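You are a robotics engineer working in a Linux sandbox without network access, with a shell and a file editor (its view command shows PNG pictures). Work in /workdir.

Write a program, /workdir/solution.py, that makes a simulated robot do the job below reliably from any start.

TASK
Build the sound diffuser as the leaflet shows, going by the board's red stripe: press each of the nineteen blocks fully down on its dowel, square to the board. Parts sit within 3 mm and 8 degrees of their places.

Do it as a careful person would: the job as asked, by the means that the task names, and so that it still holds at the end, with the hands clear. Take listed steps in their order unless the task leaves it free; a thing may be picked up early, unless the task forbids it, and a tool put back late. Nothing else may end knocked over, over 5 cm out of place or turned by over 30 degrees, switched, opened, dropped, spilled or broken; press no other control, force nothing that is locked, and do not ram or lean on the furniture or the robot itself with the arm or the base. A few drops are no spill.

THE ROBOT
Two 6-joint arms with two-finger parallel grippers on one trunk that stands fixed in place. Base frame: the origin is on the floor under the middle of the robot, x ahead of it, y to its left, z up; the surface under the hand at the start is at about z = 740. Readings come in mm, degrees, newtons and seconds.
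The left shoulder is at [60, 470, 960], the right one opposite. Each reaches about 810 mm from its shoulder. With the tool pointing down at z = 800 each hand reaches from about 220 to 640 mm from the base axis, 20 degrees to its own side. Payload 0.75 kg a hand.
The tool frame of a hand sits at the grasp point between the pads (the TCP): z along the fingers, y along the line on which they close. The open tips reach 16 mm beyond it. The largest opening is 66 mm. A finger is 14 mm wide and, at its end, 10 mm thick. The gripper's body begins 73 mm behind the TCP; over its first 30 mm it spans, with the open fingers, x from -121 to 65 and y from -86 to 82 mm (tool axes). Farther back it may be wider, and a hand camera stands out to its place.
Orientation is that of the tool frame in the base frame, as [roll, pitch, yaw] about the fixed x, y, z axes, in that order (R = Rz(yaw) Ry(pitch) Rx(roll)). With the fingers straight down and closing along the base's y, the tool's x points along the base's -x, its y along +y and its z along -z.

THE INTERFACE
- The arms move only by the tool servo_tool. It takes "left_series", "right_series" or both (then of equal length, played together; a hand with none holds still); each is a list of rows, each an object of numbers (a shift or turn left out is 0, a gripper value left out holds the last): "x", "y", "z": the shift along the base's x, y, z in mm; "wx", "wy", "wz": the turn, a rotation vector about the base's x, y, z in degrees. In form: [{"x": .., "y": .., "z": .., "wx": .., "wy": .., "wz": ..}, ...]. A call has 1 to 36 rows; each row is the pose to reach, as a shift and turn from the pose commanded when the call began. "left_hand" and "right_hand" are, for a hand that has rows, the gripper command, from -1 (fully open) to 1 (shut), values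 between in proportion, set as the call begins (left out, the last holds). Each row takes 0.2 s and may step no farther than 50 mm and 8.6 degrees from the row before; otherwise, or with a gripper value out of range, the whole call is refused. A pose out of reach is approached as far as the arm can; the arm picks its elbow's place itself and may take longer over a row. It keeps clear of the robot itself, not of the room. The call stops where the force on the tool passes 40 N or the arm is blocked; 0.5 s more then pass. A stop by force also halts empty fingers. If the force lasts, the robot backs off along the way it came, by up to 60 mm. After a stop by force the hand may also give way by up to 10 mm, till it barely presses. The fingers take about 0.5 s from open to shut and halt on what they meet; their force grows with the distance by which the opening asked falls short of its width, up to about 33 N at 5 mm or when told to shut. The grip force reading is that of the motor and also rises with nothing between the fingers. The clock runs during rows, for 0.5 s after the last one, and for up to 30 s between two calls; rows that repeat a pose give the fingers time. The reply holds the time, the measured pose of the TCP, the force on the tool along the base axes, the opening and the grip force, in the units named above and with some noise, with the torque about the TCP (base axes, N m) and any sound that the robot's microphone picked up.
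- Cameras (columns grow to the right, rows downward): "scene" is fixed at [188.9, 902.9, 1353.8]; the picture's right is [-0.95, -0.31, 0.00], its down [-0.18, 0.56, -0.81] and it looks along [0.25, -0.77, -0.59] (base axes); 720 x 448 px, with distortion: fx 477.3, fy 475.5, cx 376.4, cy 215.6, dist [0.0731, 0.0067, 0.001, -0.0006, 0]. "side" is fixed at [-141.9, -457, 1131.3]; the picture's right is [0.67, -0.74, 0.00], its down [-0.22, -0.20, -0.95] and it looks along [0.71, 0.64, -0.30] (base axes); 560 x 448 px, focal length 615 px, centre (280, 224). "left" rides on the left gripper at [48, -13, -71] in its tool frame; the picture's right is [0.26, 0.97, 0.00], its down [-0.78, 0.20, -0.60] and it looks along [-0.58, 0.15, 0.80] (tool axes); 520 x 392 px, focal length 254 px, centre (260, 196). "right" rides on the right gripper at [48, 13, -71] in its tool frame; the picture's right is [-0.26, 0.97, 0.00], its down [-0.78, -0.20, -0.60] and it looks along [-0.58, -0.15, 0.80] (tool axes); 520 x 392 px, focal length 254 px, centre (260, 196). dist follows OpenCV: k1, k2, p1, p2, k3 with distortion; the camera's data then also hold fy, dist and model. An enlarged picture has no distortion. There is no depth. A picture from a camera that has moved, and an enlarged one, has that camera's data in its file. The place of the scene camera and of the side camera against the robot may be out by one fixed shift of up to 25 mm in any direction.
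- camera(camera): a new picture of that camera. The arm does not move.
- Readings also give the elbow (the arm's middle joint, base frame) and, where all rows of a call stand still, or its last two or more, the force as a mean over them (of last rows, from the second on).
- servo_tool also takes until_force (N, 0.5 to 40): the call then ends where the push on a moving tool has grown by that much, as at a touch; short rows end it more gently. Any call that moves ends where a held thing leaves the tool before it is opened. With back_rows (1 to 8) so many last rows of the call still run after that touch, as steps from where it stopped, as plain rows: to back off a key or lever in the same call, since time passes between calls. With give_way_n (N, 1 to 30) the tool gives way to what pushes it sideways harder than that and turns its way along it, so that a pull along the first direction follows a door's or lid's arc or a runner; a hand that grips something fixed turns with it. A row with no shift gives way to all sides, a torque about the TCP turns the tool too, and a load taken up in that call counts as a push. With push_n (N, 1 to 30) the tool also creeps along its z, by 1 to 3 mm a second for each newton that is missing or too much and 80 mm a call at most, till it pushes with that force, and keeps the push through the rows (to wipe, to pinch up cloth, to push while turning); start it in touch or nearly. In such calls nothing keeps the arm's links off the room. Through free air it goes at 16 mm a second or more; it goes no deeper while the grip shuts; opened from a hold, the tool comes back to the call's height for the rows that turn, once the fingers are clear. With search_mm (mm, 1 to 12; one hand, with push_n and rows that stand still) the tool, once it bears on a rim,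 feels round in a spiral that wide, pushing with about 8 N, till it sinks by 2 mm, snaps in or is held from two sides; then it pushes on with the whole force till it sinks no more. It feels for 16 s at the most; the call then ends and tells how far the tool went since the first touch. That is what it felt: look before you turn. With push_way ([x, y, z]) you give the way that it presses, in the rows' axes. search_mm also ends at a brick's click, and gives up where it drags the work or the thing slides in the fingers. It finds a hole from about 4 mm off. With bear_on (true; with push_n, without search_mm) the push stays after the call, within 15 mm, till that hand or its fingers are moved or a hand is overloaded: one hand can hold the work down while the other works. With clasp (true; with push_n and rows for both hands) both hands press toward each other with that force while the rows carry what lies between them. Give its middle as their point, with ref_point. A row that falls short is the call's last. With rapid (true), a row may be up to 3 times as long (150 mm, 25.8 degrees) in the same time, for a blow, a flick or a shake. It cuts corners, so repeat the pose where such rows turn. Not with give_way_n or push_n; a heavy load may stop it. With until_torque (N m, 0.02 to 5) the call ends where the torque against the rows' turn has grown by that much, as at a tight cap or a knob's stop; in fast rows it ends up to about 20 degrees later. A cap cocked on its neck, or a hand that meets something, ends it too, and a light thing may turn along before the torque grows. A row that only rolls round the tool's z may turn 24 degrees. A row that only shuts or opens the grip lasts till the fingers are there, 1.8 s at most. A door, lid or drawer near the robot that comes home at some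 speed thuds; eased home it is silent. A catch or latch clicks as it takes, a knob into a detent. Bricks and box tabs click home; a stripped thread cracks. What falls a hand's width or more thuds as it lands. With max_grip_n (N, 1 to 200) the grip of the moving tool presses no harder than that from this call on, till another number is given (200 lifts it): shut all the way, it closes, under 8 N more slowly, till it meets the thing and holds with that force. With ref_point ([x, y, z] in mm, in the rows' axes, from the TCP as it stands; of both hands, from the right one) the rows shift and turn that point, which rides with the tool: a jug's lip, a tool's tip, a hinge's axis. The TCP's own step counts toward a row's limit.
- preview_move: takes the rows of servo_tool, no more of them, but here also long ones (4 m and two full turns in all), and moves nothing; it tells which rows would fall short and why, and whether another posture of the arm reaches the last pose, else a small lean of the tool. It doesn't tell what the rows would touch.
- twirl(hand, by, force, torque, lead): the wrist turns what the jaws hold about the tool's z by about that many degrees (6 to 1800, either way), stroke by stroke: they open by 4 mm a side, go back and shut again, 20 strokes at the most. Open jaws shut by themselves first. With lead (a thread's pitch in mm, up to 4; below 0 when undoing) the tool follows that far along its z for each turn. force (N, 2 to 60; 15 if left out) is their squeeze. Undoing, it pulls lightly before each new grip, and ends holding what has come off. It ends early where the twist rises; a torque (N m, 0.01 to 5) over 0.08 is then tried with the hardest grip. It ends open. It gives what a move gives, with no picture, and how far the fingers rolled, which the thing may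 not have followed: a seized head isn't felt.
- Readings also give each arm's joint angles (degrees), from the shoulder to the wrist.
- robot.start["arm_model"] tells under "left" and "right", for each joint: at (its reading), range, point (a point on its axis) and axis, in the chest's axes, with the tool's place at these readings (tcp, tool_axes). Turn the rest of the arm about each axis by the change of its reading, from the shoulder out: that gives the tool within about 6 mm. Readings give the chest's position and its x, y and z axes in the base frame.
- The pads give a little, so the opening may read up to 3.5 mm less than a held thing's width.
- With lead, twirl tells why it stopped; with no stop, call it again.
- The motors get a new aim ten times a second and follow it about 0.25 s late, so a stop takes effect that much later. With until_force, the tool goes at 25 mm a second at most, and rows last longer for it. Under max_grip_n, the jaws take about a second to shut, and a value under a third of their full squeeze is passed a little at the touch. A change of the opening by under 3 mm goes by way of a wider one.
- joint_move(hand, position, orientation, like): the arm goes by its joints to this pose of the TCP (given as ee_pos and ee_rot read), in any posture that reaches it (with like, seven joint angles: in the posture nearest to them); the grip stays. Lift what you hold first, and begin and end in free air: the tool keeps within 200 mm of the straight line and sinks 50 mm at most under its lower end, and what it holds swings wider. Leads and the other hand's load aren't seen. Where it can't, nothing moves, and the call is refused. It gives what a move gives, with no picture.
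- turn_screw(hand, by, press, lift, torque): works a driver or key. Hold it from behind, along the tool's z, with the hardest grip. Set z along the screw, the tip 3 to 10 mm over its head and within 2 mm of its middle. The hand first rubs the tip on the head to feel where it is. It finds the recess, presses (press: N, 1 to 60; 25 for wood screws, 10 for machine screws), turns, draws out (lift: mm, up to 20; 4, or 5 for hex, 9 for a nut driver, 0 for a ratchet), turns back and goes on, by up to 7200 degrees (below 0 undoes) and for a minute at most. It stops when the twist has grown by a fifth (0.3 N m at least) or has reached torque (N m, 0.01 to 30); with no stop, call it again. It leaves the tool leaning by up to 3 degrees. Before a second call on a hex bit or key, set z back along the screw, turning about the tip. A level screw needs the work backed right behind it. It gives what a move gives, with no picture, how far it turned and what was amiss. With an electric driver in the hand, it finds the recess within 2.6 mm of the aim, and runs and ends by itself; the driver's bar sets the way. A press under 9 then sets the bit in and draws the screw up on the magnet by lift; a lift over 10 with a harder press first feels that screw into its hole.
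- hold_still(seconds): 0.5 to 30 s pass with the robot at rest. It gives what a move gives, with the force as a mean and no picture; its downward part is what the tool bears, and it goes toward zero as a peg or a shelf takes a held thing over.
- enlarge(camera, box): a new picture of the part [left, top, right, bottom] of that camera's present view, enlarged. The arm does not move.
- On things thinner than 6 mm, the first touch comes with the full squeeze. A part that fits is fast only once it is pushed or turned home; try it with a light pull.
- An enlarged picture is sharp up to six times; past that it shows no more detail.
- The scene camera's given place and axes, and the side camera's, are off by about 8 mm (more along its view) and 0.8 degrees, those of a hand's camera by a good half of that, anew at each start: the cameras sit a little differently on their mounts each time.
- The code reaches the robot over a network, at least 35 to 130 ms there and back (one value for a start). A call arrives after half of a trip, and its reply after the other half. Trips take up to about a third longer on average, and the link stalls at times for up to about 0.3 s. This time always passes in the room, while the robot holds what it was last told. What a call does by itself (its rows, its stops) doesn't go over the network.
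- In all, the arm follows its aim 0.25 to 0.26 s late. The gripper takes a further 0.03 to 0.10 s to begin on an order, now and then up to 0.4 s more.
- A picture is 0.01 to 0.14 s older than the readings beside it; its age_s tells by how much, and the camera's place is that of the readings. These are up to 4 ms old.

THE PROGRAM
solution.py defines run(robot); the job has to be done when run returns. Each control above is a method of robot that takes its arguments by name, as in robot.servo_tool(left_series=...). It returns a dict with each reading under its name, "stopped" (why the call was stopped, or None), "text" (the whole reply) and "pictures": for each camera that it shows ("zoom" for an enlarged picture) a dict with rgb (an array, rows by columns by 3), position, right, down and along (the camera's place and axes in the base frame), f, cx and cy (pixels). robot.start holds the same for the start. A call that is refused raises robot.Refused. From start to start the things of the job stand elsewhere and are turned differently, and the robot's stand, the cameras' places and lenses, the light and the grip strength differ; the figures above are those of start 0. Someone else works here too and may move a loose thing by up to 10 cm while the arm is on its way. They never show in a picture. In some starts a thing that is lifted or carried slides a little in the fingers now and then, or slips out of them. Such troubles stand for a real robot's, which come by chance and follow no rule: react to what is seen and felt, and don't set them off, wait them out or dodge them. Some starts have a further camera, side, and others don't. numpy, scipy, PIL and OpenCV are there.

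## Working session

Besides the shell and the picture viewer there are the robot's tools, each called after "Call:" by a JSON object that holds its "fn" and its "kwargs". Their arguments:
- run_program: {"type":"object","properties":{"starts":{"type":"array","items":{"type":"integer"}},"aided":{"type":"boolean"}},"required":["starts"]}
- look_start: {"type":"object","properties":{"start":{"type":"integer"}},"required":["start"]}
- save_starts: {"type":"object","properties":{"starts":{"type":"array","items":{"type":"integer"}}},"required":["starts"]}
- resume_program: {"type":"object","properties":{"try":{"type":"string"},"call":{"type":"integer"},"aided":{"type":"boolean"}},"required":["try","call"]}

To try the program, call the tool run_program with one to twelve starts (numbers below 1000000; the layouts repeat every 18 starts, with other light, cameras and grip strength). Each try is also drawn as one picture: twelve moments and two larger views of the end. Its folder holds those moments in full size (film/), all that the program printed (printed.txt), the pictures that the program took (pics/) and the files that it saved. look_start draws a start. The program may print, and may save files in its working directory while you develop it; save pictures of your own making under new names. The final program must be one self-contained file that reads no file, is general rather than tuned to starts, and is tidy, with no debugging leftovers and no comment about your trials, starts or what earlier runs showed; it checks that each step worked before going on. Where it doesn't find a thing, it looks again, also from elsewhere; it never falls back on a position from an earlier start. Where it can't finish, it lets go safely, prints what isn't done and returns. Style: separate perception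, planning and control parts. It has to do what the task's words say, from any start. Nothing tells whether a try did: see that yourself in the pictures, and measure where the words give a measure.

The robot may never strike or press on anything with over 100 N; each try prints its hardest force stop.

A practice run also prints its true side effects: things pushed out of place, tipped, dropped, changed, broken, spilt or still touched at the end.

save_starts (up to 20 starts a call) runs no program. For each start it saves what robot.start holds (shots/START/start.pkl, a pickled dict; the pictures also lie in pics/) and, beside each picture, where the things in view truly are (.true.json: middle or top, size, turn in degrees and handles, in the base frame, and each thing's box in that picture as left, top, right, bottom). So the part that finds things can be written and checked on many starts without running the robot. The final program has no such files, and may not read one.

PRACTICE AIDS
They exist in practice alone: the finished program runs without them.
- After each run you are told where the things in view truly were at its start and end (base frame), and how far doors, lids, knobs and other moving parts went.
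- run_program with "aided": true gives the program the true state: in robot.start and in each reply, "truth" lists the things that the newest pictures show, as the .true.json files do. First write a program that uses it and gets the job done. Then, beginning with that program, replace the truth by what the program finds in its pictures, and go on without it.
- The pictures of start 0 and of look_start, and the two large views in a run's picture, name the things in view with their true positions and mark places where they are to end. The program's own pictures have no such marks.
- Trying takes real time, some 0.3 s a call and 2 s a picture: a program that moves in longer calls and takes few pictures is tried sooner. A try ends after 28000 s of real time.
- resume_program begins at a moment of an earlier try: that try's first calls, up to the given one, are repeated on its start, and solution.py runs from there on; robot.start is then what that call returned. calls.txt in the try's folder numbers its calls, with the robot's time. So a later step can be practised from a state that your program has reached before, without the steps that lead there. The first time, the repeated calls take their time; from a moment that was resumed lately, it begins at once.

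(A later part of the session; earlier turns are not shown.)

```bash
cd /workdir; cat src/e_map.py
```

```text
# ======================================================================================
# Perception: the map, and where the hands truly are in it
# ======================================================================================

class Calibration:
    """Where a tool truly is for given joint readings.

    The unknowns are the zero of each joint, the offsets of the tool and of the shoulder,
    and a small rest that holds only near the posture of the last picture.
    """

    REST = spread(0.6, 0.6, 0.15, 0.15)
    PRIOR = np.r_[np.array([1, 1, 1, 2.5, 2.5, 4]) * DEG, spread(4, 4, 0.6, 0.6), spread(4, 4, 0.4, 0.4), REST]
    size = len(PRIOR)

    def __init__(self, chain):
        self.chain = chain
        self.errors = np.zeros(self.size)
        self.last_joints = np.zeros(6)

    def adjust(self, step):
        self.errors = self.errors + step

    def _ends(self, errors):
        shoulder = shifted(*self.chain.shoulder)
        return nudged(shoulder, errors[12:18]) @ inverse(shoulder), nudged(np.eye(4), errors[6:12])

    def tool(self, joints, errors=None):
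        errors = self.errors if errors is None else errors
        base, offset = self._ends(errors)
        return nudged(base @ self.chain.forward(joints + errors[:6]) @ offset, errors[18:])

    def reading_for(self, tool):
        """The joint readings at which the tool truly has this pose."""
        base, offset = self._ends(self.errors)
        return self.chain.joints(inverse(base) @ nudged(tool, -self.errors[18:]) @ inverse(offset)) - self.errors[:6]

    def slopes(self, joints, mount):
        """The camera's twist for a small change of each unknown."""
        here = self.tool(joints) @ mount
        return np.array([twist_between(here, self.tool(joints, self.errors + step) @ mount) / 1e-4
                         for step in np.eye(self.size) * 1e-4]).T

    def fade(self, joints):
        """Forgets the rest as far as the arm has moved; gives what is kept and the new doubt."""
        kept = np.exp(-0.1 - np.linalg.norm(joints - self.last_joints) / (30 * DEG))
        self.last_joints = joints
        scale = np.r_[np.ones(18), np.full(6, kept)]
        self.errors = self.errors * scale
        drift = np.r_[np.full(6, 0.01 * DEG), spread(0.03, 0.03, 0.005, 0.005), spread(0.03, 0.03)]
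        return scale, np.r_[drift, self.REST * np.sqrt(1 - kept ** 2)]


class Belief:
    """One covariance for the poses of all things and the calibrations of both arms."""

    def __init__(self):
        self.members, self.covariance = [], np.zeros((0, 0))

    def rows(self, *members):
        first = dict(zip(self.members, np.cumsum([0] + [member.size for member in self.members])))
        return np.array([first[member] + k for member in members for k in range(member.size)], int)

    def add(self, member, sigma):
        self.members.append(member)
        self.covariance = np.pad(self.covariance, (0, member.size))
        self.loosen(member, sigma)

    def drop(self, member):
        rows = self.rows(member)
        self.covariance = np.delete(np.delete(self.covariance, rows, 0), rows, 1)
        self.members.remove(member)

    def loosen(self, member, sigma, scale=1.0):
        rows = self.rows(member)
        self.covariance[rows] *= np.reshape(scale, (-1, 1))
        self.covariance[:, rows] *= scale
        self.covariance[rows, rows] += sigma ** 2

    def prior(self, calibration, slopes, things):
        """How the camera and the things hang on all unknowns, and their covariance."""
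        matrix = np.zeros((6 + 6 * len(things), len(self.covariance)))
        matrix[:6, self.rows(calibration)] = slopes
        matrix[np.arange(6, len(matrix)), self.rows(*things)] = 1
        return matrix, matrix @ self.covariance @ matrix.T

    def update(self, matrix, prior, fit):
        gain = np.linalg.solve(prior, matrix @ self.covariance).T
        step = gain @ fit.step
        self.covariance = self.covariance - gain @ (prior - fit.covariance) @ gain.T
        self.covariance = (self.covariance + self.covariance.T) / 2
        for member in self.members:
            member.adjust(step[self.rows(member)])


SEEN_DOWN, PLAINLY_OFF = (2.5, 2.5, 5 * DEG), (3.0, 4.0, 5 * DEG)      # limits to a block's seat error


class World:
    """All that the pictures have shown."""

    UNKNOWN = ON_TABLE + spread(60, yaw=30)

    def __init__(self, arms):
        self.arms = arms
        self.clear()

    def clear(self):
        self.belief = Belief()
        for arm in self.arms:
            arm.calibration.errors[:] = 0
            self.belief.add(arm.calibration, Calibration.PRIOR)
        self.board = self.leaflet = self.plan = None
        self.loose, self.seated = [], {}
        self.latched = set()                    # the blocks that were heard to snap home
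        self.hole_sought = set()                # the blocks whose ends have been looked at
        self.fit = Fit({}, {}, None, None)      # of the last picture
        self.board_lost = False
        self.bare = np.zeros((len(WORK_Y), len(WORK_X)), bool)      # seen to be table
        self.strange = np.zeros_like(self.bare)                     # seen to be something else
        self.suspect = np.zeros(self.bare.shape)                    # how likely a lost block lies there

    @property
    def blocks(self):
        return self.loose + list(self.seated.values())

    @property
    def things(self):
        return [thing for thing in (self.board, self.leaflet) if thing] + self.blocks

    @property
    def table(self):
        """A mask of the work area's grid that the table spans."""
        mask = np.zeros(self.bare.shape, np.uint8)
        if self.bare.any():
            cv2.fillConvexPoly(mask, cv2.convexHull(np.argwhere(self.bare)[:, ::-1].astype(np.int32)), 1)
        return mask

    @property
    def foreign(self):
        """Where something stands on the table that is not known as part of the kit."""
        odd = self.strange & ~self.bare & (cv2.erode(self.table, disc(4)) > cv2.dilate(footprints(self.things), disc(3)))
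        return cv2.morphologyEx(odd.astype(np.uint8), cv2.MORPH_OPEN, disc(4)) > 0

    def free_places(self, block, radius):
        """Points of the table with bare room of that radius for the block, and some more."""
        others = [thing for thing in self.things if thing is not block]
        ground = cv2.morphologyEx((self.bare & (self.suspect < 0.2)).astype(np.uint8), cv2.MORPH_CLOSE, disc(3))
        cells = int(radius / STEP)
        free = cv2.erode(ground, disc(cells + 3), borderValue=0) > cv2.dilate(footprints(others), disc(cells + 7))
        return grid_of(WORK_X, WORK_Y, TABLE_Z)[::4, ::4][free[::4, ::4]]

    def lacking(self, colour):
        """How many blocks of a colour are neither on the table, nor on the board, nor in a hand."""
        held = [arm.load for arm in self.arms if arm.load]
        return COUNTS[colour] - sum(block.colour == colour for block in self.blocks + held)

    def open_cells(self, colour):
        return [cell for cell in self.plan if self.plan[cell] == colour and cell not in self.seated]

    def confirms(self, *things):
        """Did the last picture show these things where they are believed to be?"""
        return self.fit.count(*things) >= 25 and self.fit.share(*things) > 0.6

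    def confirms_board(self):
        return self.confirms(self.board, *self.seated.values())

    def set_plan(self, plan):
        self.plan = plan
        self._show_dowels()

    def _show_dowels(self):
        self.board.shape = board_shape(tuple(cell for cell in self.plan if cell not in self.seated))

    def add_loose(self, block, sigma=UNKNOWN):
        self.loose.append(block)
        self.belief.add(block, sigma)

    def add_seated(self, cell, latched):
        block = self.seated[cell] = new_block(self.plan[cell], seat_pose(cell, self.plan[cell]), self.board)
        self.belief.add(block, spread(0.7, 3, 1.5, 3))
        self._show_dowels()
        if latched:
            self.latched.add(block)

    def seat_error(self, pose, cell):
        """How far a block lies beside its seat, above it, and turned from it."""
        local = inverse(self.board.pose @ seat_pose(cell, self.plan[cell])) @ pose
        return np.linalg.norm(local[:2, 3]), local[2, 3], abs(wrapped(yaw_of(local), QUARTER))

    def faulty_cells(self):
        """Where a block was not heard to snap home, or does not look square and fully down."""
        return [cell for cell, block in self.seated.items()
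                if block not in self.latched or np.greater(self.seat_error(block.placed, cell), PLAINLY_OFF).any()]

    def remove(self, block):
        self.belief.drop(block)
        self.loose = [other for other in self.loose if other is not block]
        self.seated = {cell: other for cell, other in self.seated.items() if other is not block}
        if self.plan:
            self._show_dowels()

    def lose(self, block):
        """A block is not where it was."""
        self.remove(block)
        self.forget_near(block.middle)

    def forget_near(self, place):
        """A block may now lie anyhow near this place, so the table there has to be seen again."""
        distance = np.linalg.norm(grid_of(WORK_X, WORK_Y, 0)[..., :2] - place[:2], axis=2)
        ours = cv2.dilate(self.table, disc(8)) > cv2.dilate(self.foreign.astype(np.uint8), disc(12))
        self.suspect = np.maximum(self.suspect, np.exp(-distance / 90) * ours)

    def board_touched(self):
        self.belief.loosen(self.board, spread(1.5, yaw=0.7))

    def observe(self, view, calibration, joints, mount):
        """Takes in a picture from a hand's camera; tells whether it could be placed in the map."""
        scale, drift = calibration.fade(joints)
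        self.belief.loosen(calibration, drift, scale)
        view.pose = anchor = calibration.tool(joints) @ mount
        slopes = calibration.slopes(joints, mount)
        self.fit = Fit({}, {}, None, None)
        if self.board is None:
            self.board = find_board(view, spread(8, 8, 3, 0.1))
            if self.board is None:
                return False
            self.belief.add(self.board, self.UNKNOWN)
        things = [t for t in self.things if view.inside(view.project(carry(t.placed, t.shape.points))).any()]
        if self.board not in things:
            things.insert(0, self.board)
        for thing in things:
            self.belief.loosen(thing, spread(0.15, 0.2, 0.2, 0.4) if thing.parent else spread(0.3, yaw=0.25))
        priors = {thing: thing.pose for thing in self.things}

        def fitted(things, reaches):
            matrix, prior = self.belief.prior(calibration, slopes, things)
            others = [thing for thing in self.things if thing not in things]
            poses = [anchor] + [priors.setdefault(thing, thing.pose) for thing in things]
            return matrix, prior, refine(view, things, prior, others, reaches, poses)

        doubt = self._aim_doubt(self.belief.prior(calibration, slopes, things)[1])
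        unsure = doubt > 2.5
        if unsure:
            aim_camera(view, things, min(doubt, 12))
        *_, fit = fitted(things, (11, 7, 4, 2) if doubt > 1.5 else (7, 4, 2))
        placed = not unsure or (fit.count(*things) > 12 * min(doubt, 10) and fit.share(*things) > 0.65)
        if placed:
            things = self._revise(view, things, fit, priors, anchor if not unsure else view.pose)
            matrix, prior, self.fit = fitted(things, (4, 2))
        for thing, pose in priors.items():
            thing.pose = pose
        if placed:
            self.belief.update(matrix, prior, self.fit)
            calibration.errors[18:] += twist_between(calibration.tool(joints), view.pose @ inverse(mount))
            self._note_table(view)
            self._note_holes(view)
            self._note_seated()
        return placed

    @staticmethod
    def _aim_doubt(prior):
        """By how many degrees at the most the camera's aim may be out against the things."""
        sigma = np.sqrt(np.diag(np.linalg.inv(np.linalg.inv(prior)[:6, :6])))
        return 3 * (sigma[3:].max() + sigma[:3].max() / 300) / DEG

    def _revise(self, view, things, fit, priors, camera):
        """Follows things that have been moved and takes in new ones; gives those to be fitted."""
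        seated = list(self.seated.values())
        if fit.count(self.board, *seated) >= 30 and view.overlooks(self.board):
            self.board_lost = fit.share(self.board, *seated) < 0.5
        if self.board_lost:
            self._follow_board(view, priors, camera)
        else:
            for block in seated:
                if fit.count(block) >= 20 and fit.share(block) < 0.3 and self._is_gone(view, block, 0.2):
                    self.lose(block)
        weak = [t for t in self.loose + [self.leaflet] if fit.count(t) >= 20 and fit.share(t) < 0.55]
        for thing in weak:
            thing.pose = priors[thing]
        for block in [thing for thing in weak if thing.colour]:
            if self._is_gone(view, block, 0.6):
                self.lose(block)
        fresh = self._discover(view, [thing for thing in self.things if thing not in weak])
        for block in self.loose:
            if block in weak and not stands_free(block, fresh):
                self.remove(block)
        for block, doubt in fresh.items():
            self._take_in(block, doubt, fit)
        fresh = list(fresh) + self._revise_leaflet(view, self.leaflet is None or self.leaflet in weak)
        left_out = weak + ([self.board] + seated if self.board_lost else [])
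        return [thing for thing in things + fresh if thing in self.things and thing not in left_out]

    def _follow_board(self, view, priors, camera):
        seated = list(self.seated.values())
        view.pose = camera
        for thing in [self.board] + seated:
            thing.pose = priors[thing]
        if follow_board(view, self.board, seated, self.loose):
            self.board_lost, priors[self.board] = False, self.board.pose
            self.belief.loosen(self.board, self.UNKNOWN)

    def _is_gone(self, view, block, least_colour):
        seen, coloured = colour_share(view, block, self.things)
        return view.overlooks(block) and seen > 0.4 and coloured < least_colour

    def _revise_leaflet(self, view, missing):
        """Seeks the leaflet anew if it is missing, or if it cannot be read where it is believed to be."""
        if not missing and (self.plan or read_plan(view, self.leaflet, self.blocks)):
            return []
        card = find_leaflet(view, self.board, self.blocks)
        if card is None or not (missing or read_plan(view, card, self.blocks)):
            return []
        if self.leaflet:
            self.belief.drop(self.leaflet)
        self.leaflet = card
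        self.belief.add(card, spread(60, 1, 0.7, 30))
        return [card]

    def _discover(self, view, known):
        """Unknown blocks, each with the doubt about its pose. Fallen ones are sought only where one was lost."""
        area, fresh = self.suspect > 0.02, {}
        for colour in reversed(HEIGHTS):
            others = known + list(fresh)
            finds = {block: (merit, self.UNKNOWN) for block, merit in find_resting(view, colour, STANDING, others).items()}
            if area.any() and self.lacking(colour) > 0:
                finds |= {block: (merit, self.UNKNOWN) for block, merit in find_resting(view, colour, LYING, others).items()
                          if (footprints([block]) & area).any()}
                sure = [block for block in finds if finds[block][0] > 0.88]
                finds |= {block: (merit - 0.03, 2 * LEANING)
                          for block, merit in find_leaning(view, colour, others + sure, area).items()}
            for block in sorted(finds, key=lambda block: -finds[block][0]):
                if stands_free(block, fresh):
                    fresh[block] = finds[block][1]
        return fresh

    def _take_in(self, block, doubt, fit):
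        """One block too many is a known one that has been moved, if one is near and unseen."""
        def distance(other):
            return np.linalg.norm(other.middle - block.middle)

        twins = [other for other in self.loose
                 if other.colour == block.colour and fit.share(other) < 0.55 and distance(other) < 140]
        if self.lacking(block.colour) <= 0 and twins:
            self.remove(min(twins, key=distance))
        self.add_loose(block, doubt)

    def _note_holes(self, view):
        """Turns a block round in the map if its hole shows to be at the other end."""
        for block in filter(self.confirms, self.loose):
            top, bottom = [hole_contrast(view, block, end, self.things) for end in (1, -1)]
            if top is not None or bottom is not None:
                self.hole_sought.add(block)
            if (top is not None and top > 0.25) or (bottom is not None and bottom < 0.08):
                block.pose = block.pose @ UPSIDE_DOWN

    def _note_seated(self):
        """A block that is found on a dowel for its colour counts as seated, though not as pressed home."""
        for block in filter(stands_upright, self.loose):
            for cell in self.open_cells(block.colour) if self.plan else ():
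                beside, above, _ = self.seat_error(block.placed, cell)
                if beside < 3 and above < DOWEL_LENGTH - 4:
                    self.remove(block)
                    self.add_seated(cell, latched=False)
                    self.seated[cell].pose = inverse(self.board.pose) @ block.pose

    def _note_table(self, view):
        """Notes where the table shows bare, and where something that is not of the kit."""
        grid = grid_of(WORK_X, WORK_Y, TABLE_Z)
        pixels = view.project(grid)
        steep = np.linalg.norm(grid[..., :2] - view.eye[:2], axis=2) < 1.3 * (view.eye[2] - TABLE_Z)
        seen = (sample(cv2.erode(view.past(self.things), disc(3)), pixels) > 0.9) & steep
        bare = cv2.morphologyEx(sample(view.colours["table"], pixels), cv2.MORPH_OPEN, disc(3)) > 0.9
        self.bare |= seen & bare
        self.strange |= seen & ~bare
        self.suspect *= ~(seen & bare) & any(self.lacking(colour) > 0 for colour in HEIGHTS)
```

```bash
cd /workdir; cat src/a_head.py src/b_shapes.py
```

```text
"""Builds the sound diffuser: nineteen blocks pressed onto the dowels of a board.

The parts of this file, in order: geometry, the kit and the hand as shapes,
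perception, planning, control, and the job itself.
Lengths are in mm; angles are in radians unless a name or a comment says degrees.
"""
import itertools
import re
from collections import Counter
from dataclasses import dataclass
from functools import cached_property, lru_cache

import cv2
import numpy as np
from scipy.spatial.transform import Rotation

DEG = np.pi / 180
QUARTER = np.pi / 2


# ======================================================================================
# Geometry: poses are 4 x 4 matrices; a twist is a shift and a rotation vector
# ======================================================================================

def pose_of(rotation=None, position=None):
    pose = np.eye(4)
    if rotation is not None:
        pose[:3, :3] = rotation
    if position is not None:
        pose[:3, 3] = position
    return pose


def rotation_of(vector):
    return cv2.Rodrigues(np.asarray(vector, float))[0]


def vector_of(rotation):
    return Rotation.from_matrix(rotation).as_rotvec()


def turned(x=0.0, y=0.0, z=0.0):
    return pose_of(rotation_of([x, y, z]))


def shifted(x=0.0, y=0.0, z=0.0):
    return pose_of(position=[x, y, z])


def inverse(pose):
    return pose_of(pose[:3, :3].T, -pose[:3, :3].T @ pose[:3, 3])


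def carry(pose, points):
    return np.asarray(points, float) @ pose[:3, :3].T + pose[:3, 3]


def nudged(pose, twist):
    """The pose shifted along the outer axes and turned about its own origin."""
    return pose_of(rotation_of(twist[3:]) @ pose[:3, :3], pose[:3, 3] + twist[:3])


def twist_between(start, end):
    return np.r_[end[:3, 3] - start[:3, 3], vector_of(end[:3, :3] @ start[:3, :3].T)]


def yaw_of(pose):
    return np.arctan2(pose[1, 0], pose[0, 0])


def wrapped(angle, period=2 * np.pi):
    return (angle + period / 2) % period - period / 2


def unit(vectors):
    return vectors / np.maximum(np.linalg.norm(vectors, axis=-1, keepdims=True), 1e-9)


def spread(shift=0.0, lift=0.0, tilt=0.0, yaw=0.0):
    """Standard deviations of a pose: sideways, up, tilt (degrees) and yaw (degrees)."""
    return np.maximum([shift, shift, lift, tilt * DEG, tilt * DEG, yaw * DEG],
                      [1e-3, 1e-3, 1e-3, 1e-5, 1e-5, 1e-5])


CORNER_SIGNS = np.array(list(itertools.product((-1, 1), repeat=3)), float)


def box_corners(low, high):
    low, high = np.asarray(low, float), np.asarray(high, float)
    return (low + high) / 2 + CORNER_SIGNS * (high - low) / 2


def planes_of(corners):
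    """The six faces (outward normal, offset) of a solid with corners ordered as a box's."""
    planes = []
    for axis, side in itertools.product(range(3), (-1, 1)):
        face = corners[CORNER_SIGNS[:, axis] == side]
        normal = unit(np.cross(face[3] - face[0], face[2] - face[1]))
        normal *= np.sign(normal @ (face.mean(0) - corners.mean(0)))
        planes.append(np.r_[normal, (face @ normal).max()])
    return np.array(planes)


def carry_planes(pose, planes):
    normals = planes[..., :3] @ pose[:3, :3].T
    return np.concatenate([normals, (planes[..., 3] + normals @ pose[:3, 3])[..., None]], -1)


def blocked(eye, points, solids, margin):
    """For each point and each convex solid: does the solid stand in the line of sight?"""
    room = solids[..., 3] + margin - solids[..., :3] @ eye
    rate = np.einsum("nk,mfk->nmf", points - eye, solids[..., :3])
    share = room / np.where(np.abs(rate) < 1e-9, 1e-9, rate)
    enter = np.where(rate < 0, share, 0.0).max(-1)
    leave = np.where(rate >= 0, share, 1.0).min(-1)
    return np.maximum(enter, 0.0) < np.minimum(leave, 1.0)


def gap_between(points, boxes):
    """The least distance from the points to the boxes; negative where one is inside."""
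    if len(boxes) == 0:
        return np.inf
    beyond = (points @ boxes[..., :3].reshape(-1, 3).T).reshape(len(points), -1, 6) - boxes[..., 3]
    outside = np.sqrt((np.maximum(beyond, 0) ** 2).sum(2))
    return float((outside + np.minimum(beyond.max(2), 0)).min())


def grid_of(xs, ys, height):
    """Points on a level plane, as an array of len(ys) x len(xs) x 3."""
    return np.stack(np.meshgrid(xs, ys, [float(height)]), -1)[:, :, 0]


# ======================================================================================
# Shapes of the kit and of the hand
# ======================================================================================

TABLE_Z = 740.0
SIDE = 34.0
BEVEL = 0.2                               # a block's rounded edges show that far inside its outline
HEIGHTS = {"white": 25.0, "yellow": 50.0, "blue": 75.0, "black": 100.0}   # the leaflet's order
COUNTS = {"white": 5, "yellow": 5, "blue": 5, "black": 4}

BOARD_HALF = np.array([100.0, 104.0])     # the stripe lies along the board's -y edge
BOARD_TOP = 18.0
STRIPE_HALF, STRIPE_Y = np.array([60.0, 5.0]), -96.5
PITCH, GRID_Y = 36.0, 4.0
DOWEL_RADIUS, DOWEL_LENGTH = 4.0, 13.0
CELLS = tuple(itertools.product(range(-2, 3), repeat=2))

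CARD_HALF_WIDTH, CARD_HEIGHT, CARD_LEAN = 210.5, 305.0, 60 * DEG
PRINT_MIDDLE, PRINT_SCALE = np.array([129.2, 65.2]), 0.5    # the card's view from above

TIP_Z = 16.0
PAD_Z = TIP_Z - 8                         # the middle of what the pads grip with
FULL_OPENING = 66.0


def cell_centre(cell):
    """A cell is (column, row), both from -2 to 2; row -2 lies at the stripe."""
    return np.array([cell[0] * PITCH, cell[1] * PITCH + GRID_Y])


def seat_pose(cell, colour):
    """Where a block of that colour sits on the board when it is fully down."""
    return shifted(*cell_centre(cell), BOARD_TOP + HEIGHTS[colour] / 2)


@dataclass
class Shape:
    """Points on a thing's edges, and the boxes that it is made of."""
    points: np.ndarray      # N x 3
    tangents: np.ndarray    # N x 3
    normals: np.ndarray     # N x 2 x 3: the two faces that meet there
    spans: np.ndarray       # N x 2 x 3: the way across each of these faces
    owner: np.ndarray       # N: the box that each point lies on
    corners: np.ndarray     # M x 8 x 3

    def __post_init__(self):
        self.solids = np.array([planes_of(box) for box in self.corners])


def box_edges(low, high, spacing):
    """Rows of (point, tangent, normals, spans, owner) along the twelve edges of a box."""
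    low, high = np.asarray(low, float), np.asarray(high, float)
    size, axes, rows = high - low, np.eye(3), []
    for along, a, b in ((0, 1, 2), (1, 2, 0), (2, 0, 1)):
        count = max(2, int(round((size / spacing)[along])))
        for sa, sb, k in itertools.product((-1, 1), (-1, 1), range(count)):
            step = (k + 1) / (count + 1) - 0.5
            point = (low + high) / 2 + size * (axes[along] * step + (axes[a] * sa + axes[b] * sb) / 2)
            rows.append((point, axes[along], [axes[a] * sa, axes[b] * sb],
                         [-axes[b] * sb * size, -axes[a] * sa * size], 0))
    return rows


def drawn_edges(line, height, spacing, owner=0):
    """Such rows along a line that is drawn on the top of a box."""
    rows = []
    for start, end in zip(line, line[1:]):
        start, end = np.r_[start, height], np.r_[end, height]
        count = max(1, int(np.linalg.norm(end - start) / spacing))
        rows += [(start + (end - start) * (k + 0.5) / count, unit(end - start),
                  [(0, 0, 1.0)] * 2, np.zeros((2, 3)), owner) for k in range(count)]
    return rows


def rectangle(middle, half):
    """A closed line whose last side is the one at -y."""
    return middle + np.array([(1, -1), (1, 1), (-1, 1), (-1, -1), (1, -1)]) * half


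def shape_of(rows, boxes):
    return Shape(*map(np.array, zip(*rows)), np.array([box_corners(*box) for box in boxes]))


@lru_cache(maxsize=None)
def board_shape(bare_dowels=()):
    """The board with its stripe, and with dowels in the given cells."""
    slab = [*-BOARD_HALF, 0], [*BOARD_HALF, BOARD_TOP]
    rows = box_edges(*slab, 4.5) + drawn_edges(rectangle((0, STRIPE_Y), STRIPE_HALF)[:4], BOARD_TOP, 5.0)
    boxes, top = [slab], BOARD_TOP + DOWEL_LENGTH
    angles = np.arange(11) * np.pi / 5
    for cell in bare_dowels:
        middle = cell_centre(cell)
        rim = middle + DOWEL_RADIUS * np.c_[np.cos(angles), np.sin(angles)]
        rows += drawn_edges(rim, top - 0.5, 5.0, len(boxes))
        boxes.append(([*middle - DOWEL_RADIUS, BOARD_TOP], [*middle + DOWEL_RADIUS, top]))
    return shape_of(rows, boxes)


@lru_cache(maxsize=None)
def leaflet_shape():
    """The card about the middle of its lower edge: x to the reader's right, y up the page."""
    half = np.array([CARD_HALF_WIDTH, CARD_HEIGHT / 2])
    rows = drawn_edges(rectangle((0, half[1]), half), 0.0, 16.0)
    rows += drawn_edges(rectangle(PRINT_MIDDLE, BOARD_HALF * PRINT_SCALE), 0.0, 6.0)
    return shape_of(rows, [([-half[0], 0, -40], [half[0], CARD_HEIGHT, 0])])


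def block_half(colour):
    return np.array([SIDE, SIDE, HEIGHTS[colour]]) / 2


@lru_cache(maxsize=None)
def block_shape(colour, even=False):
    """A block about its middle, with the hole facing -z. If even, all edges have as many points."""
    half = block_half(colour)
    shape = shape_of(box_edges(-half, half, half / 7 if even else 3.8), [(-half, half)])
    shape.points -= shape.normals.sum(1) * np.where(shape.tangents[:, 2:], BEVEL, BEVEL / 3)
    return shape


def blade_section(depth):
    """A finger's half width and its inner and outer face, that far behind the tip."""
    return 5.06 + 0.25 * depth, 0.48 + 0.05 * depth, 1.97 + 0.31 * depth


def finger_solids(opening):
    """What the fingers hide from the hand's camera, in the tool frame."""
    pieces = []
    for side in (-1, 1):
        blade = []
        for sx, sy, sz in CORNER_SIGNS:
            depth = 0.0 if sz > 0 else 85.0
            half, inner, outer = blade_section(depth)
            blade.append([sx * half, opening / 2 + (outer if sy > 0 else inner), TIP_Z - depth])
        root = box_corners([-27, opening / 2 + 2, -80], [27, opening / 2 + 27, -42])
        pieces += [np.array(blade) * [1, side, 1], root * [1, side, 1]]
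    return np.array([planes_of(piece) for piece in pieces])


def finger_outline(opening):
    """The fingers' outline as their camera sees it: points, tangents and the way inward."""
    def far(depth, side):
        half, inner, _ = blade_section(depth)
        return np.array([-half, side * (opening / 2 + inner), TIP_Z - depth])

    def near(depth, side):
        half, _, outer = blade_section(depth)
        return np.array([half, side * (opening / 2 + outer), TIP_Z - depth])

    rows = []
    for side in (-1, 1):
        for depth in np.arange(1.5, 36.0):
            rows.append((far(depth, side), unit(far(1, side) - far(0, side)), (1, 0, 0)))
            rows.append((near(depth, side), unit(near(1, side) - near(0, side)), (-1, 0, 0)))
        for share in np.linspace(-0.7, 0.7, 30):
            rows.append((far(0, side) * [share, 1, 1], (1, 0, 0), (0, 0, -1)))
    return [np.array(column, float) for column in zip(*rows)]


def box_skin(low, high, spacing):
    """Points all over the surface of a box."""
    lines = [np.linspace(a, b, int((b - a) / spacing) + 2) for a, b in zip(low, high)]
    points = np.array(list(itertools.product(*lines)))
    return points[(np.isclose(points, low) | np.isclose(points, high)).any(1)]


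@lru_cache(maxsize=None)
def block_skin(colour, inset=0.0):
    return box_skin(inset - block_half(colour), block_half(colour) - inset, 12)


@lru_cache(maxsize=None)
def hand_skin(opening):
    """Points on the outside of the hand, in the tool frame."""
    finger = []
    for depth in np.arange(0.0, 91.0, 6.0):
        half = np.interp(depth, (6, 50, 60, 72, 80), (7, 22, 30, 30, 22))
        outer = np.interp(depth, (17, 62), (9.5, 31))
        finger += [(x, opening / 2 + y, TIP_Z - depth) for x in np.linspace(-half, half, 5) for y in (0, outer)]
    rail = box_skin([-24, -86, -106], [24, 86, -73], 16)
    camera = box_skin([24, -32, -108], [67, 32, -70], 18)
    bracket = box_skin([-123, -40, -150], [-45, 40, -98], 20)
    wrist = box_skin([-45, -45, -230], [45, 45, -92], 30)
    return np.concatenate([finger, np.multiply(finger, [1, -1, 1]), rail, camera, bracket, wrist])


@lru_cache(maxsize=None)
def body_shape():
    """The platform that the arms stand on, and the foot of each arm."""
    boxes = [([-200, -640, 700], [178, 640, 840])]
    boxes += [([-20, y - 75, 840], [135, y + 75, 1000]) for y in (-470, 470)]
    return shape_of(box_edges(*boxes[0], 1000), boxes)


class Thing:
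    """A rigid thing. Its pose is given in its parent's frame, or else in the map's."""

    size = 6    # numbers in a correction of its pose

    def __init__(self, shape, pose, colour=None, parent=None):
        self.shape, self.pose, self.colour, self.parent = shape, pose, colour, parent

    def adjust(self, twist):
        self.pose = nudged(self.pose, twist)

    @property
    def placed(self):
        """The pose in the map."""
        return self.pose if self.parent is None else self.parent.pose @ self.pose

    @property
    def middle(self):
        return self.placed[:3, 3]

    @property
    def corners(self):
        return carry(self.placed, self.shape.corners[0])

    @property
    def solids(self):
        return carry_planes(self.placed, self.shape.solids)


def new_block(colour, pose, parent=None):
    return Thing(block_shape(colour), pose, colour, parent)


def stands_upright(block):
    return block.placed[2, 2] > 0.8


def stands_on_table(block):
    return block.placed[2, 2] > 0.99 and block.corners[:, 2].min() < TABLE_Z + 6


def face_points(block):
    """Sixteen points spread over each face of a block, from the face that looks up to the one below."""
    pose, square = block.placed, np.array(list(itertools.product(np.linspace(-0.7, 0.7, 4), repeat=2)))
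    faces = sorted(itertools.product(range(3), (-1, 1)), key=lambda face: -pose[2, face[0]] * face[1])
    return carry(pose, [np.insert(square, axis, side, axis=1) * block_half(block.colour) for axis, side in faces])
```

```bash
cd /workdir; cat src/d_find.py
```

```text
# ======================================================================================
# Perception: finding the kit and reading the leaflet
# ======================================================================================

STEP = 2.5
WORK_X, WORK_Y = np.arange(200.0, 780.0, STEP), np.arange(-480.0, 780.0, STEP)
ON_TABLE = spread(0, 0.15, 0.1, 0)
RESTING, LEANING = ON_TABLE + spread(4, yaw=6), spread(8, 10, 8, 8)      # doubts about a block just found
STANDING, LYING, UPSIDE_DOWN = np.eye(4), turned(y=QUARTER), turned(y=np.pi)


def grid_place(points):
    """The column and row of the work area's grid under each point."""
    return (points[..., :2] - [WORK_X[0], WORK_Y[0]]) / STEP


def footprints(things):
    """A mask of the work area's grid under the things."""
    mask = np.zeros((len(WORK_Y), len(WORK_X)), np.uint8)
    for thing in things:
        cv2.fillConvexPoly(mask, cv2.convexHull(np.round(grid_place(thing.corners)).astype(np.int32)), 1)
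    return mask


def rest_height(colour, lie):
    """How high the middle of a block is over the table."""
    return np.abs(lie[2, :3]) @ block_half(colour)


def yaw_turns(first, last, step, lie=STANDING):
    """A lie turned about the vertical; the three numbers are in degrees."""
    return [turned(z=yaw * DEG) @ lie for yaw in np.arange(first, last, step)]


def table_grey(views):
    """The middling colour of what is grey in the middle of the work area."""
    grid = grid_of(np.arange(320, 600, 8), np.arange(-250, 550, 8), TABLE_Z)
    colours = np.concatenate([sample(view.smooth, view.project(grid))[
        sample(view.past_riders, view.project(grid)) > 0.9] for view in views])
    return np.median(colours[np.ptp(colours, axis=1) < 0.35 * colours.max(1)], axis=0)


def patches(view, mask, height, width):
    """Lays a mask on a level; gives the places of its patches that are so wide, nearest first."""
    grid = grid_of(WORK_X, WORK_Y, height)
    fill = cv2.blur(sample(mask, view.project(grid)), (int(width / STEP),) * 2)
    steep = np.linalg.norm(grid[..., :2] - view.eye[:2], axis=2) < 1.8 * (view.eye[2] - height)
    count, labels = cv2.connectedComponents(((fill > 0.88) & steep).astype(np.uint8))
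    groups = [grid[labels == k] for k in range(1, count)]
    return sorted(groups, key=lambda places: np.linalg.norm(places.mean(0) - view.eye))


def find_board(view, camera_sigma):
    """The board, by its red stripe and its outline. The believed camera is levelled on it."""
    believed, sigma = view.pose, ON_TABLE + spread(50, yaw=20)
    for places in patches(view, view.colours["red"] * view.past_riders, TABLE_Z + BOARD_TOP, 5):
        middle = places.mean(0)
        way = np.linalg.svd(places - middle, full_matrices=False)[2][0]
        if not 50 < np.ptp(places @ way) < 150:
            continue
        poses = [shifted(*middle) @ turned(z=np.arctan2(*way[1::-1] * sign)) @ shifted(y=-STRIPE_Y)
                 for sign in (-1, 1)]
        wood = grid_of(np.arange(-80, 81, 20), np.arange(-80, 81, 20), 0)
        pose = max(poses, key=lambda p: sample(view.colours["brown"], view.project(carry(p, wood))).sum())
        board, yaw = Thing(board_shape(), pose), yaw_of(pose) / DEG
        near = carry(pose, grid_of(np.arange(-40, 41, 2.5), np.arange(-9, 10, 3), -BOARD_TOP)).reshape(-1, 3)
        outline = view.of_mask(cv2.morphologyEx(view.colours["brown"], cv2.MORPH_OPEN, disc(1)))
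        search(outline, [board], yaw_turns(yaw - 6, yaw + 7, 2), near, 4, view.past_riders)
        rough = refine_one(outline, board, sigma, (), (14, 9, 5, 3), camera_sigma)
        view.pose = outline.pose
        fit = refine_one(view, board, sigma, (), (4, 3, 2), camera_sigma)
        if fit.count(board) > 100 and rough.share(board) > 0.7 and fit.share(board) > 0.62:
            return board
        view.pose = believed
    return None


def follow_board(view, board, seated, others):
    """Finds a board that has been shifted, with all that sits on it; tells whether it did."""
    before, things = board.pose, [board] + seated
    yaw, steps = yaw_of(before) / DEG, np.arange(-120, 121, 5.0)
    near = (board.middle + grid_of(steps, steps, 0)).reshape(-1, 3)
    for turns, blur in ((yaw_turns(yaw - 30, yaw + 31, 3), 5), (None, 2)):
        if turns is None:
            turns = [turn @ pose_of(board.pose[:3, :3]) for turn in yaw_turns(-3, 3.1, 1)]
            near = (board.middle + grid_of(steps / 15, steps / 15, 0)[::3, ::3]).reshape(-1, 3)
        search(view, things, turns, near, blur, view.past(others))
    sigmas = np.concatenate([spread(), ON_TABLE + spread(8, yaw=4)] + [spread()] * len(seated))
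    fit = refine(view, things, np.diag(sigmas ** 2), others)
    if fit.count(*things) > 80 and fit.share(*things) > 0.65:
        return True
    board.pose = before
    return False


def find_leaflet(view, board, others):
    """The card that stands near the board and faces the robot."""
    lean = turned(x=CARD_LEAN)
    card = Thing(leaflet_shape(), lean)
    places = grid_of(np.arange(90, 330, 7), np.arange(-220, 221, 7), 1).reshape(-1, 3) + board.middle
    panel = [*PRINT_MIDDLE, 0] + grid_of(np.arange(-40, 41, 20), np.arange(-40, 41, 20), 0).reshape(-1, 3)
    free = view.past(others)
    printed = free * sum(view.colours[name] for name in ("yellow", "blue", "brown"))
    tries = []
    for turn in yaw_turns(-126, -53, 4, lean):
        likely = places[sample(printed, view.project(places[:, None] + carry(turn, panel))).mean(1) > 0.4]
        if len(likely):
            tries.append((search(view, [card], [turn], likely, 4, free), card.pose))
    for _, card.pose in sorted(tries, key=lambda entry: -entry[0])[:3]:
        fit = refine_one(view, card, spread(10, 1, 0.7, 4), others, (8, 5, 3, 2))
        if fit.count(card) > 70 and fit.share(card) > 0.72:
            return card
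    return None


def colour_share(view, block, others):
    """How much of a block's top is in sight, and how much of its top, or else its sides, has its colour."""
    points = face_points(block)[:5].reshape(-1, 3)
    seen = view.shows(points, [block] + [other for other in others if other is not block])
    coloured = sample(view.colours[block.colour], view.project(points)) * seen
    return seen[:16].mean(), max(coloured[:16].sum() / max(seen[:16].sum(), 1), coloured[16:].sum() / max(seen[16:].sum(), 14))


def stands_free(block, others):
    core = carry(block.placed, block_skin(block.colour, 3.0))
    return gap_between(core, np.concatenate([NO_SOLIDS] + [thing.solids[:1] for thing in others])) > 0


def block_merit(view, block, others, sigma, reaches=(5, 3, 2)):
    """Fits a supposed block; gives the share of its edges that are there, or 0 if it is unlikely."""
    fit = refine_one(view, block, sigma, others, reaches)
    whole = facing_edges(view, block).sum()
    seen, coloured = colour_share(view, block, others)
    likely = fit.count(block) > 0.55 * whole and seen > 0.6 and coloured > 0.8 and stands_free(block, others)
    return fit.share(block) * likely


def find_resting(view, colour, lie, known):
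    """Unknown blocks of one colour that rest flat on the table in one lie, each with its merit."""
    height = rest_height(colour, lie)
    turns = yaw_turns(0, 90 if lie is STANDING else 180, 6, lie)
    levels = (height, 12 - height) if colour == "black" else (height,)      # a black top may glare
    blur = 2 if view.eye[2] - TABLE_Z > 250 else 3
    found, tried = {}, [np.full(3, np.inf)]
    while True:
        others = known + list(found)
        free = view.past([thing for thing in others if thing.colour])
        groups = [places - [0, 0, level] for level in levels
                  for places in patches(view, view.colours[colour] * free, TABLE_Z + height + level, 18)]
        count = len(tried)
        for places in groups:
            places = places[np.linalg.norm(places[:, None] - tried, axis=2).min(1) > 14]
            if not 3 < len(places) < 1500:
                continue
            block = new_block(colour, lie)
            if search(view, [block], turns, places[::len(places) // 500 + 1], blur, free) < 0.5:
                tried += list(places[::4])
                continue
            tried.append(block.middle)
            merit = block_merit(view, block, others, RESTING)
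            if merit > 0.68:
                found[block] = merit
                break
        if len(tried) == count or len(tried) > 1500:
            return found


@lru_cache(maxsize=None)
def leaning_turns():
    """Turns that spread over all the ways that a block can lean."""
    return [turn for lean in np.arange(0, 91, 11.25) * DEG for spin in np.arange(0, 90, 15) * DEG
            for turn in yaw_turns(0, 360, 360 / (1 + int(33 * np.sin(lean))), turned(y=lean) @ turned(z=spin))]


def find_leaning(view, colour, known, area):
    """Unknown blocks of one colour that lie anyhow within an area of the grid, each with its merit."""
    free = view.past([thing for thing in known if thing.colour])
    mask = cv2.morphologyEx((view.colours[colour] * free > 0.9).astype(np.uint8), cv2.MORPH_OPEN, disc(2))
    count, labels, sizes, middles = cv2.connectedComponentsWithStats(mask)
    steps = np.arange(-15 - HEIGHTS[colour] // 30 * 3, 25, 3)
    sideways = carry(pose_of(view.pose[:3, :3]), grid_of(steps, steps, 0).reshape(-1, 3))
    found = {}
    for k in range(1, count):
        place = view.point_at(middles[k], TABLE_Z + 35)
        size = sizes[k, cv2.CC_STAT_AREA] * ((place - view.eye) @ view.pose[:3, 2] / view.f) ** 2
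        if sample(area.astype(np.float32), grid_place(place)) < 0.5 or not 400 < size < 2000 + 75 * HEIGHTS[colour]:
            continue
        probe, starts = new_block(colour, STANDING), []
        highest = max([TABLE_Z + 35] + [thing.corners[:, 2].max() for thing in known
                                        if thing.colour and np.linalg.norm(thing.middle - place) < 90])
        for turn in leaning_turns():
            heights = rest_height(colour, turn) + np.arange(TABLE_Z + 3, highest + 10, 20)
            places = np.concatenate([view.point_at(middles[k], height) + sideways for height in heights])
            starts.append((search(view, [probe], [turn], places, 3, free, 40), probe.pose))
        tries = []
        for _, start in sorted(starts, key=lambda entry: -entry[0])[:30]:
            block = new_block(colour, start)
            merit = block_merit(view, block, known, LEANING, (7, 4, 3, 2))
            unexplained = view.past([block])[labels == k].mean()
            tries.append(((merit - unexplained) * (block.corners[:, 2].min() > TABLE_Z - 6), block))
        merit, block = max(tries, key=lambda entry: entry[0])
        if merit > 0.7:
            found[block] = merit
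    return found


def hole_contrast(view, block, end, others):
    """How much darker the middle of a block's upper (1) or lower (-1) end is; None if it does not show well."""
    angles = np.arange(12) * np.pi / 6
    ring = np.c_[np.cos(angles), np.sin(angles), np.zeros(12)]
    middle = [0, 0, end * HEIGHTS[block.colour] / 2]
    inner, outer = [carry(block.placed, middle + ring * radius) for radius in (1.8, 9)]
    sight = view.eye - inner.mean(0)
    if end * block.placed[:3, 2] @ sight * view.f / (sight @ sight) < 0.55 or not view.shows(outer, others).all():
        return None
    inner, outer = [np.median(sample(view.smooth, view.project(points)).sum(1)) for points in (inner, outer)]
    contrast = 1 - inner / outer
    return contrast if outer > 100 or contrast > 0.3 else None


def fit_load(view, mount, load, others):
    """How a block lies in the fingers, also if it has slid or swung: the share that matches, and the pose."""
    def fitted(pose, reaches):
        probe.pose = pose
        return refine_one(view, probe, sigma, others, reaches).share(probe), probe.pose

    believed, view.pose = view.pose, mount
    others = [Thing(thing.shape, mount @ inverse(believed) @ thing.placed) for thing in others]
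    probe = Thing(block_shape(load.colour, even=True), load.pose)
    sigma = np.array([3, 1, 4, 1.5 * DEG, 4 * DEG, 1.5 * DEG])
    best = fitted(load.pose, (9, 5, 3, 2))
    if best[0] < 0.85:
        length = HEIGHTS[load.colour] / 2 + 8
        pads = grid_of(np.arange(-19, 19.1, 1.2), np.arange(-length, length, 1.2), 0)[..., [0, 2, 1]]
        starts = []
        for pitch, part in itertools.product(np.arange(-40, 41, 4) * DEG, np.array_split(pads, int(length / 12))):
            turn = turned(y=pitch) @ pose_of(load.pose[:3, :3])
            places = [0, load.pose[1, 3], PAD_Z] - carry(turn, part.reshape(-1, 3))
            starts.append((search(view, [probe], [turn], places, 3, view.past_riders), probe.pose))
        for _, start in sorted(starts, key=lambda entry: -entry[0])[:6]:
            share, pose = fitted(start, (5, 3, 2))
            best = max(best, (share - 0.04, pose), key=lambda entry: entry[0])
    view.pose = believed
    return best


def printed_colour(tint):
    """The colour of a square on the card, given as a share of the paper's; None for bare board."""
    light, blue = tint.max(), tint[2] / tint[0]
    if blue > 1.45:
        return "blue"
    if light > 0.6:
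        return "yellow" if blue < 0.6 else "white"
    return None if blue < 0.76 else "black"


def plan_points(card, points):
    """Where points of the board's plane lie in the card's view from above."""
    flat = PRINT_MIDDLE + PRINT_SCALE * np.asarray(points, float)
    return carry(card.pose, np.c_[flat, np.zeros(len(flat))])


def read_plan(view, card, others):
    """The colour for each cell, as the card's view from above shows it; None if unreadable."""
    def colour_at(points, turn=np.eye(2)):
        points = plan_points(card, np.asarray(points) @ turn.T)
        colours = sample(view.smooth, view.project(points))[view.shows(points, others)]
        return np.median(colours, axis=0) if 2 * len(colours) >= len(points) else np.full(3, np.nan)

    paper = colour_at([(x, y) for x in (-120, 120) for y in range(-90, 91, 20)])
    turns = [turned(z=k * QUARTER)[:2, :2] for k in range(4)]
    stripes = np.array([colour_at([(x, STRIPE_Y) for x in range(-50, 51, 10)], turn) for turn in turns])
    patch = np.array(list(itertools.product((-7, 0, 7), repeat=2)))
    turn = turns[np.nan_to_num(stripes[:, 0] / stripes[:, 1]).argmax()]
    tints = np.array([colour_at(cell_centre(cell) + patch, turn) for cell in CELLS]) / paper
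    if np.isnan(tints).any() or np.isnan(stripes).any():
        return None
    plan = {cell: colour for cell, colour in zip(CELLS, map(printed_colour, tints)) if colour}
    return plan if all(list(plan.values()).count(c) == n for c, n in COUNTS.items()) else None
```

```bash
cd /workdir; cat dev/st.py; cat dev/hooks.py; cat dev/x_sab.py; ls tries 2>/dev/null | tail -3; ls
```

```text
"""helpers: load a state of a run"""
import sys,glob,pickle,cv2,os
def load_src(d=None):
    g=globals()
    for f in ([d+'/solution.py'] if d else sorted(glob.glob('/workdir/src/[a-z]_*.py'))+['/workdir/dev/hooks.py']): exec(compile(open(f).read(),f,'exec'),g)
def rundir(r): return sorted(glob.glob('/workdir/runs/'+r+'*'))[0]
def state(r,n):
    fs=[f for f in sorted(glob.glob(rundir(r)+'/state*.pkl')) if int(f[-8:-4])<=n]
    return _U(open(fs[-1],'rb')).load()
def log(r): return pickle.load(open(rundir(r)+'/log.pkl','rb'))
def pic(L,n):
    (c,p),=L[n][2]['pictures'].items(); return dict(p,rgb=cv2.imdecode(p['rgb'],1))
def topview(W,fn='/workdir/v/t.png',extra=()):
    im=np.dstack([W.bare*60,W.bare*60,W.bare*60+W.foreign*150]).astype(np.uint8);k=2.5*0.8
    im=cv2.resize(im,None,fx=k,fy=k,interpolation=cv2.INTER_NEAREST)
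    C={'white':(255,255,255),'yellow':(0,220,255),'blue':(255,100,0),'black':(0,0,0),None:(40,80,120)}
    for t in W.things:
        h=cv2.convexHull(np.round(grid_place(t.corners)*k).astype(np.int32));cv2.fillConvexPoly(im,h,C[t.colour]);cv2.polylines(im,[h],True,(0,255,0))
    for p in extra:
        x,y=np.round(grid_place(p)*k).astype(int)
        if 0<=y<im.shape[0] and 0<=x<im.shape[1]: im[y,x]=(255,0,255)
    im=np.ascontiguousarray(im.transpose(1,0,2)[::-1,::-1])
    if fn: cv2.imwrite(fn,im)
    return im


# ---- development hooks ----
import pickle as _pickle, time as _time, traceback as _tb
np.set_printoptions(precision=2,suppress=True,linewidth=200)
class Rec:
    def __init__(s,robot):
        s._r=robot; s.start=robot.start; s.Refused=robot.Refused; s.log=[('start',{},robot.start)]; s.t=0
    def __getattr__(s,n):
        f=getattr(s._r,n)
        def g(**k):
            r=f(**k); s.t=r.get('time_s',s.t); q=dict(r)
            if 'pictures' in q: q['pictures']={c:dict(p,rgb=cv2.imencode('.png',p['rgb'])[1]) for c,p in q['pictures'].items()}
            s.log.append((n,k,q)); return r
        return g
    def save(s):
        _pickle.dump(s.log,open('log.pkl','wb'))
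_R=[None];_OUT=['']
def _say(*a): print('[%d %.0fs]'%(len(_R[0].log)-1,_R[0].t),*a)
def _draw(view,things,im,col,others=()):
    if things:
        e=visible_edges(view,things,others)
        if len(e.thing):
            for p in view.project(e.in_map(things)[0]):
                x,y=np.round(p).astype(int); im[y,x]=col
_obs=Scout._observe
def _observe(self,arm,view,joints):
    W=self.world;P=view.pose;t=_time.process_time();ok=_obs(self,arm,view,joints);n=len(_R[0].log)-1
    im=view.rgb.astype(np.uint8);_draw(view,W.things,im,(0,255,0))
    if arm.load:
        Q,r=view.pose,view.riders;view.pose=arm.mount;view.riders=r[:-1];_draw(view,[arm.load],im,(255,0,255));view.pose,view.riders=Q,r
    _observe.n+=1
    cv2.putText(im,str(n),(4,385),0,.6,(255,255,0),2)
    cv2.imwrite(_OUT[0]+'look%04d_%03d.jpg'%(n,_observe.n),im[...,::-1],[1,92])
    _say(' look',arm.side[0],int(ok),twist_between(P,view.pose)/ROW_UNITS,W.fit.count(*W.things),'%.2f'%W.fit.share(*W.things),[W.lacking(c) for c in HEIGHTS],'LOST'*int(W.board_lost),'%.1fs'%(_time.process_time()-t))
    return ok
_observe.n=0;Scout._observe=_observe
_fl=fit_load
def fit_load(view,mount,load,others):
    s,p=_fl(view,mount,load,others);_say(' load',twist_between(load.pose,p)/ROW_UNITS,'%.2f'%s);return s,p
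_cm=calibrate_mount
def calibrate_mount(p,nominal,o):
    m,s=_cm(p,nominal,o);_say('mount',twist_between(nominal,m)/ROW_UNITS,s);return m,s
_hc=hole_contrast
def hole_contrast(view,block,end,others):
    c=_hc(view,block,end,others)
    if c is not None and (end<0 or abs(c)>0.1): _say(' hole',block.colour,block.middle.round(),end,'%.2f'%c,'FLIP'*int(c>0.25 if end>0 else c<0.08))
    return c
_nm=Planner.next_move
def _next(self,colour):
    t=_time.process_time();m=_nm(self,colour)
    _say('MOVE',colour,m and (round(m.cost,1),m.block.middle.round(),m.grip.arm.side,m.grip.tilt,m.grip.depth,m.cell,None if m.spot is None else m.spot[:2,3]),'%.1fs'%(_time.process_time()-t));return m
Planner.next_move=_next
_gl=Arm.glide
def _glide(self,goal,step=8.0,push=0.0):
    try: _gl(self,goal,step,push)
    finally: _say('  glide z%.1f'%goal[2,3],push or '',twist_between(goal,self.tool)/ROW_UNITS,np.array(_R[0].log[-1][2][self.side+'_contact_force']),'L'*self.latched,' '.join(re.findall(r'heard: (.*)',_R[0].log[-1][2]['text'])))
Arm.glide=_glide
_seat=Handler._leave_seated
def _seat2(self,arm,cell):
    _seat(self,arm,cell);W=self.world
    if cell in W.seated: _say('SEATED',cell,np.array(W.seat_error(W.seated[cell].placed,cell))/[1,1,DEG],arm.latched)
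Handler._leave_seated=_seat2
_rs=Handler.reseat
def _rs2(self,arm,cell): _say('MEND',cell);_rs(self,arm,cell)
Handler.reseat=_rs2
_init=Scout.__init__;_S=[None]
def _init2(self,robot): _init(self,robot);_S[0]=self
Scout.__init__=_init2
class _P(_pickle.Pickler):
    def persistent_id(s,o): return 'robot' if o is _R[0] else 'cls '+o.__name__ if isinstance(o,type) and globals().get(o.__name__) is o and o.__name__[0]!='_' and o not in (Counter,Rotation) else None
class _U(_pickle.Unpickler):
    def persistent_load(s,p): return _R[0] if p=='robot' else globals()[p[4:]]
_at=Builder._attempt
def _attempt(self,step,*a):
    _P(open(_OUT[0]+'state%04d.pkl'%(len(_R[0].log)-1),'wb')).dump(self.scout);return _at(self,step,*a)
Builder._attempt=_attempt
_run=run
def run(robot):
    _R[0]=robot=robot if hasattr(type(robot),'replay') else Rec(robot);t=_time.time()
    try: _run(robot)
    except Exception: print(_tb.format_exc())
    finally: robot.save()
    W=_S[0].world
    E=np.array([W.seat_error(b.placed,c) for c,b in W.seated.items()]+[(0,0,0)])
    _say('END seated',len(W.seated),'worst',np.abs(E).max(0)/[1,1,DEG],'real %.0fs cpu %.0fs'%(_time.time()-t,_time.process_time()))
    cv2.imwrite(_OUT[0]+'grid.png',np.dstack([W.bare*120,W.bare*120+footprints(W.things)*100,W.foreign*255]).astype(np.uint8))
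    if not _OUT[0]: print('\n'*3000)


# ---- dev: deliberate drops and faked moves
_SAB=dict(p=0.11,drops=3,board=1,loose=2,rng=None,target=None)
_tr=Arm.travel
def _travel(self,route):
    B=_SAB;W=_S[0].world
    if B['rng'] is None: B['rng']=np.random.default_rng(int(abs(_R[0].start['left_ee_pos'][0])*10)+int(_R[0].start['pictures']['scene']['rgb'].sum())%1000)
    r=B['rng']
    if self.load and B['drops']>0 and len(route)>12 and r.random()<B['p']*(1.5 if self.load.colour=='white' else 1):
        B['drops']-=1;k=int(r.integers(3,len(route)));self.follow(route[:k])
        _say('SABOTAGE drop',self.load.colour,(self.tool@self.load.pose)[:3,3].round())
        self._send([self.command],**{self.side+'_hand':1-2*38/66});self._send([self.command]*2);self._send([self.command],**{self.side+'_hand':1})
        self.command,self.command_known=self.reading,False
        raise Setback('the held thing left')
    if self.load and B['board']>0 and len(route)>20 and r.random()<0.1:
        B['board']-=1;_tr(self,route);a=r.uniform(0,7);d=r.uniform(40,100)
        W.board.pose=nudged(W.board.pose,np.r_[d*np.cos(a),d*np.sin(a),0,0,0,r.uniform(-15,15)*DEG]);_say('SABOTAGE board',round(d));return
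    _tr(self,route)
    if not self.load and B['loose']>0 and B['target'] in W.loose and r.random()<0.12:
        b=B['target'];old=b.pose
        for _ in range(20):
            a=r.uniform(0,7);d=r.uniform(20,100);b.pose=nudged(old,np.r_[d*np.cos(a),d*np.sin(a),0,0,0,r.uniform(-1,1)])
            if stands_free(b,[t for t in W.things if t is not b]): break
        B['loose']-=1;_say('SABOTAGE loose',b.colour,round(d))
Arm.travel=_travel
_pk=Handler.pick
def _pick(self,grip,block): _SAB['target']=block;_pk(self,grip,block)
Handler.pick=_pick
dev
old
pics
runs
shots
solution.py
src
start0
tile.py
v
```

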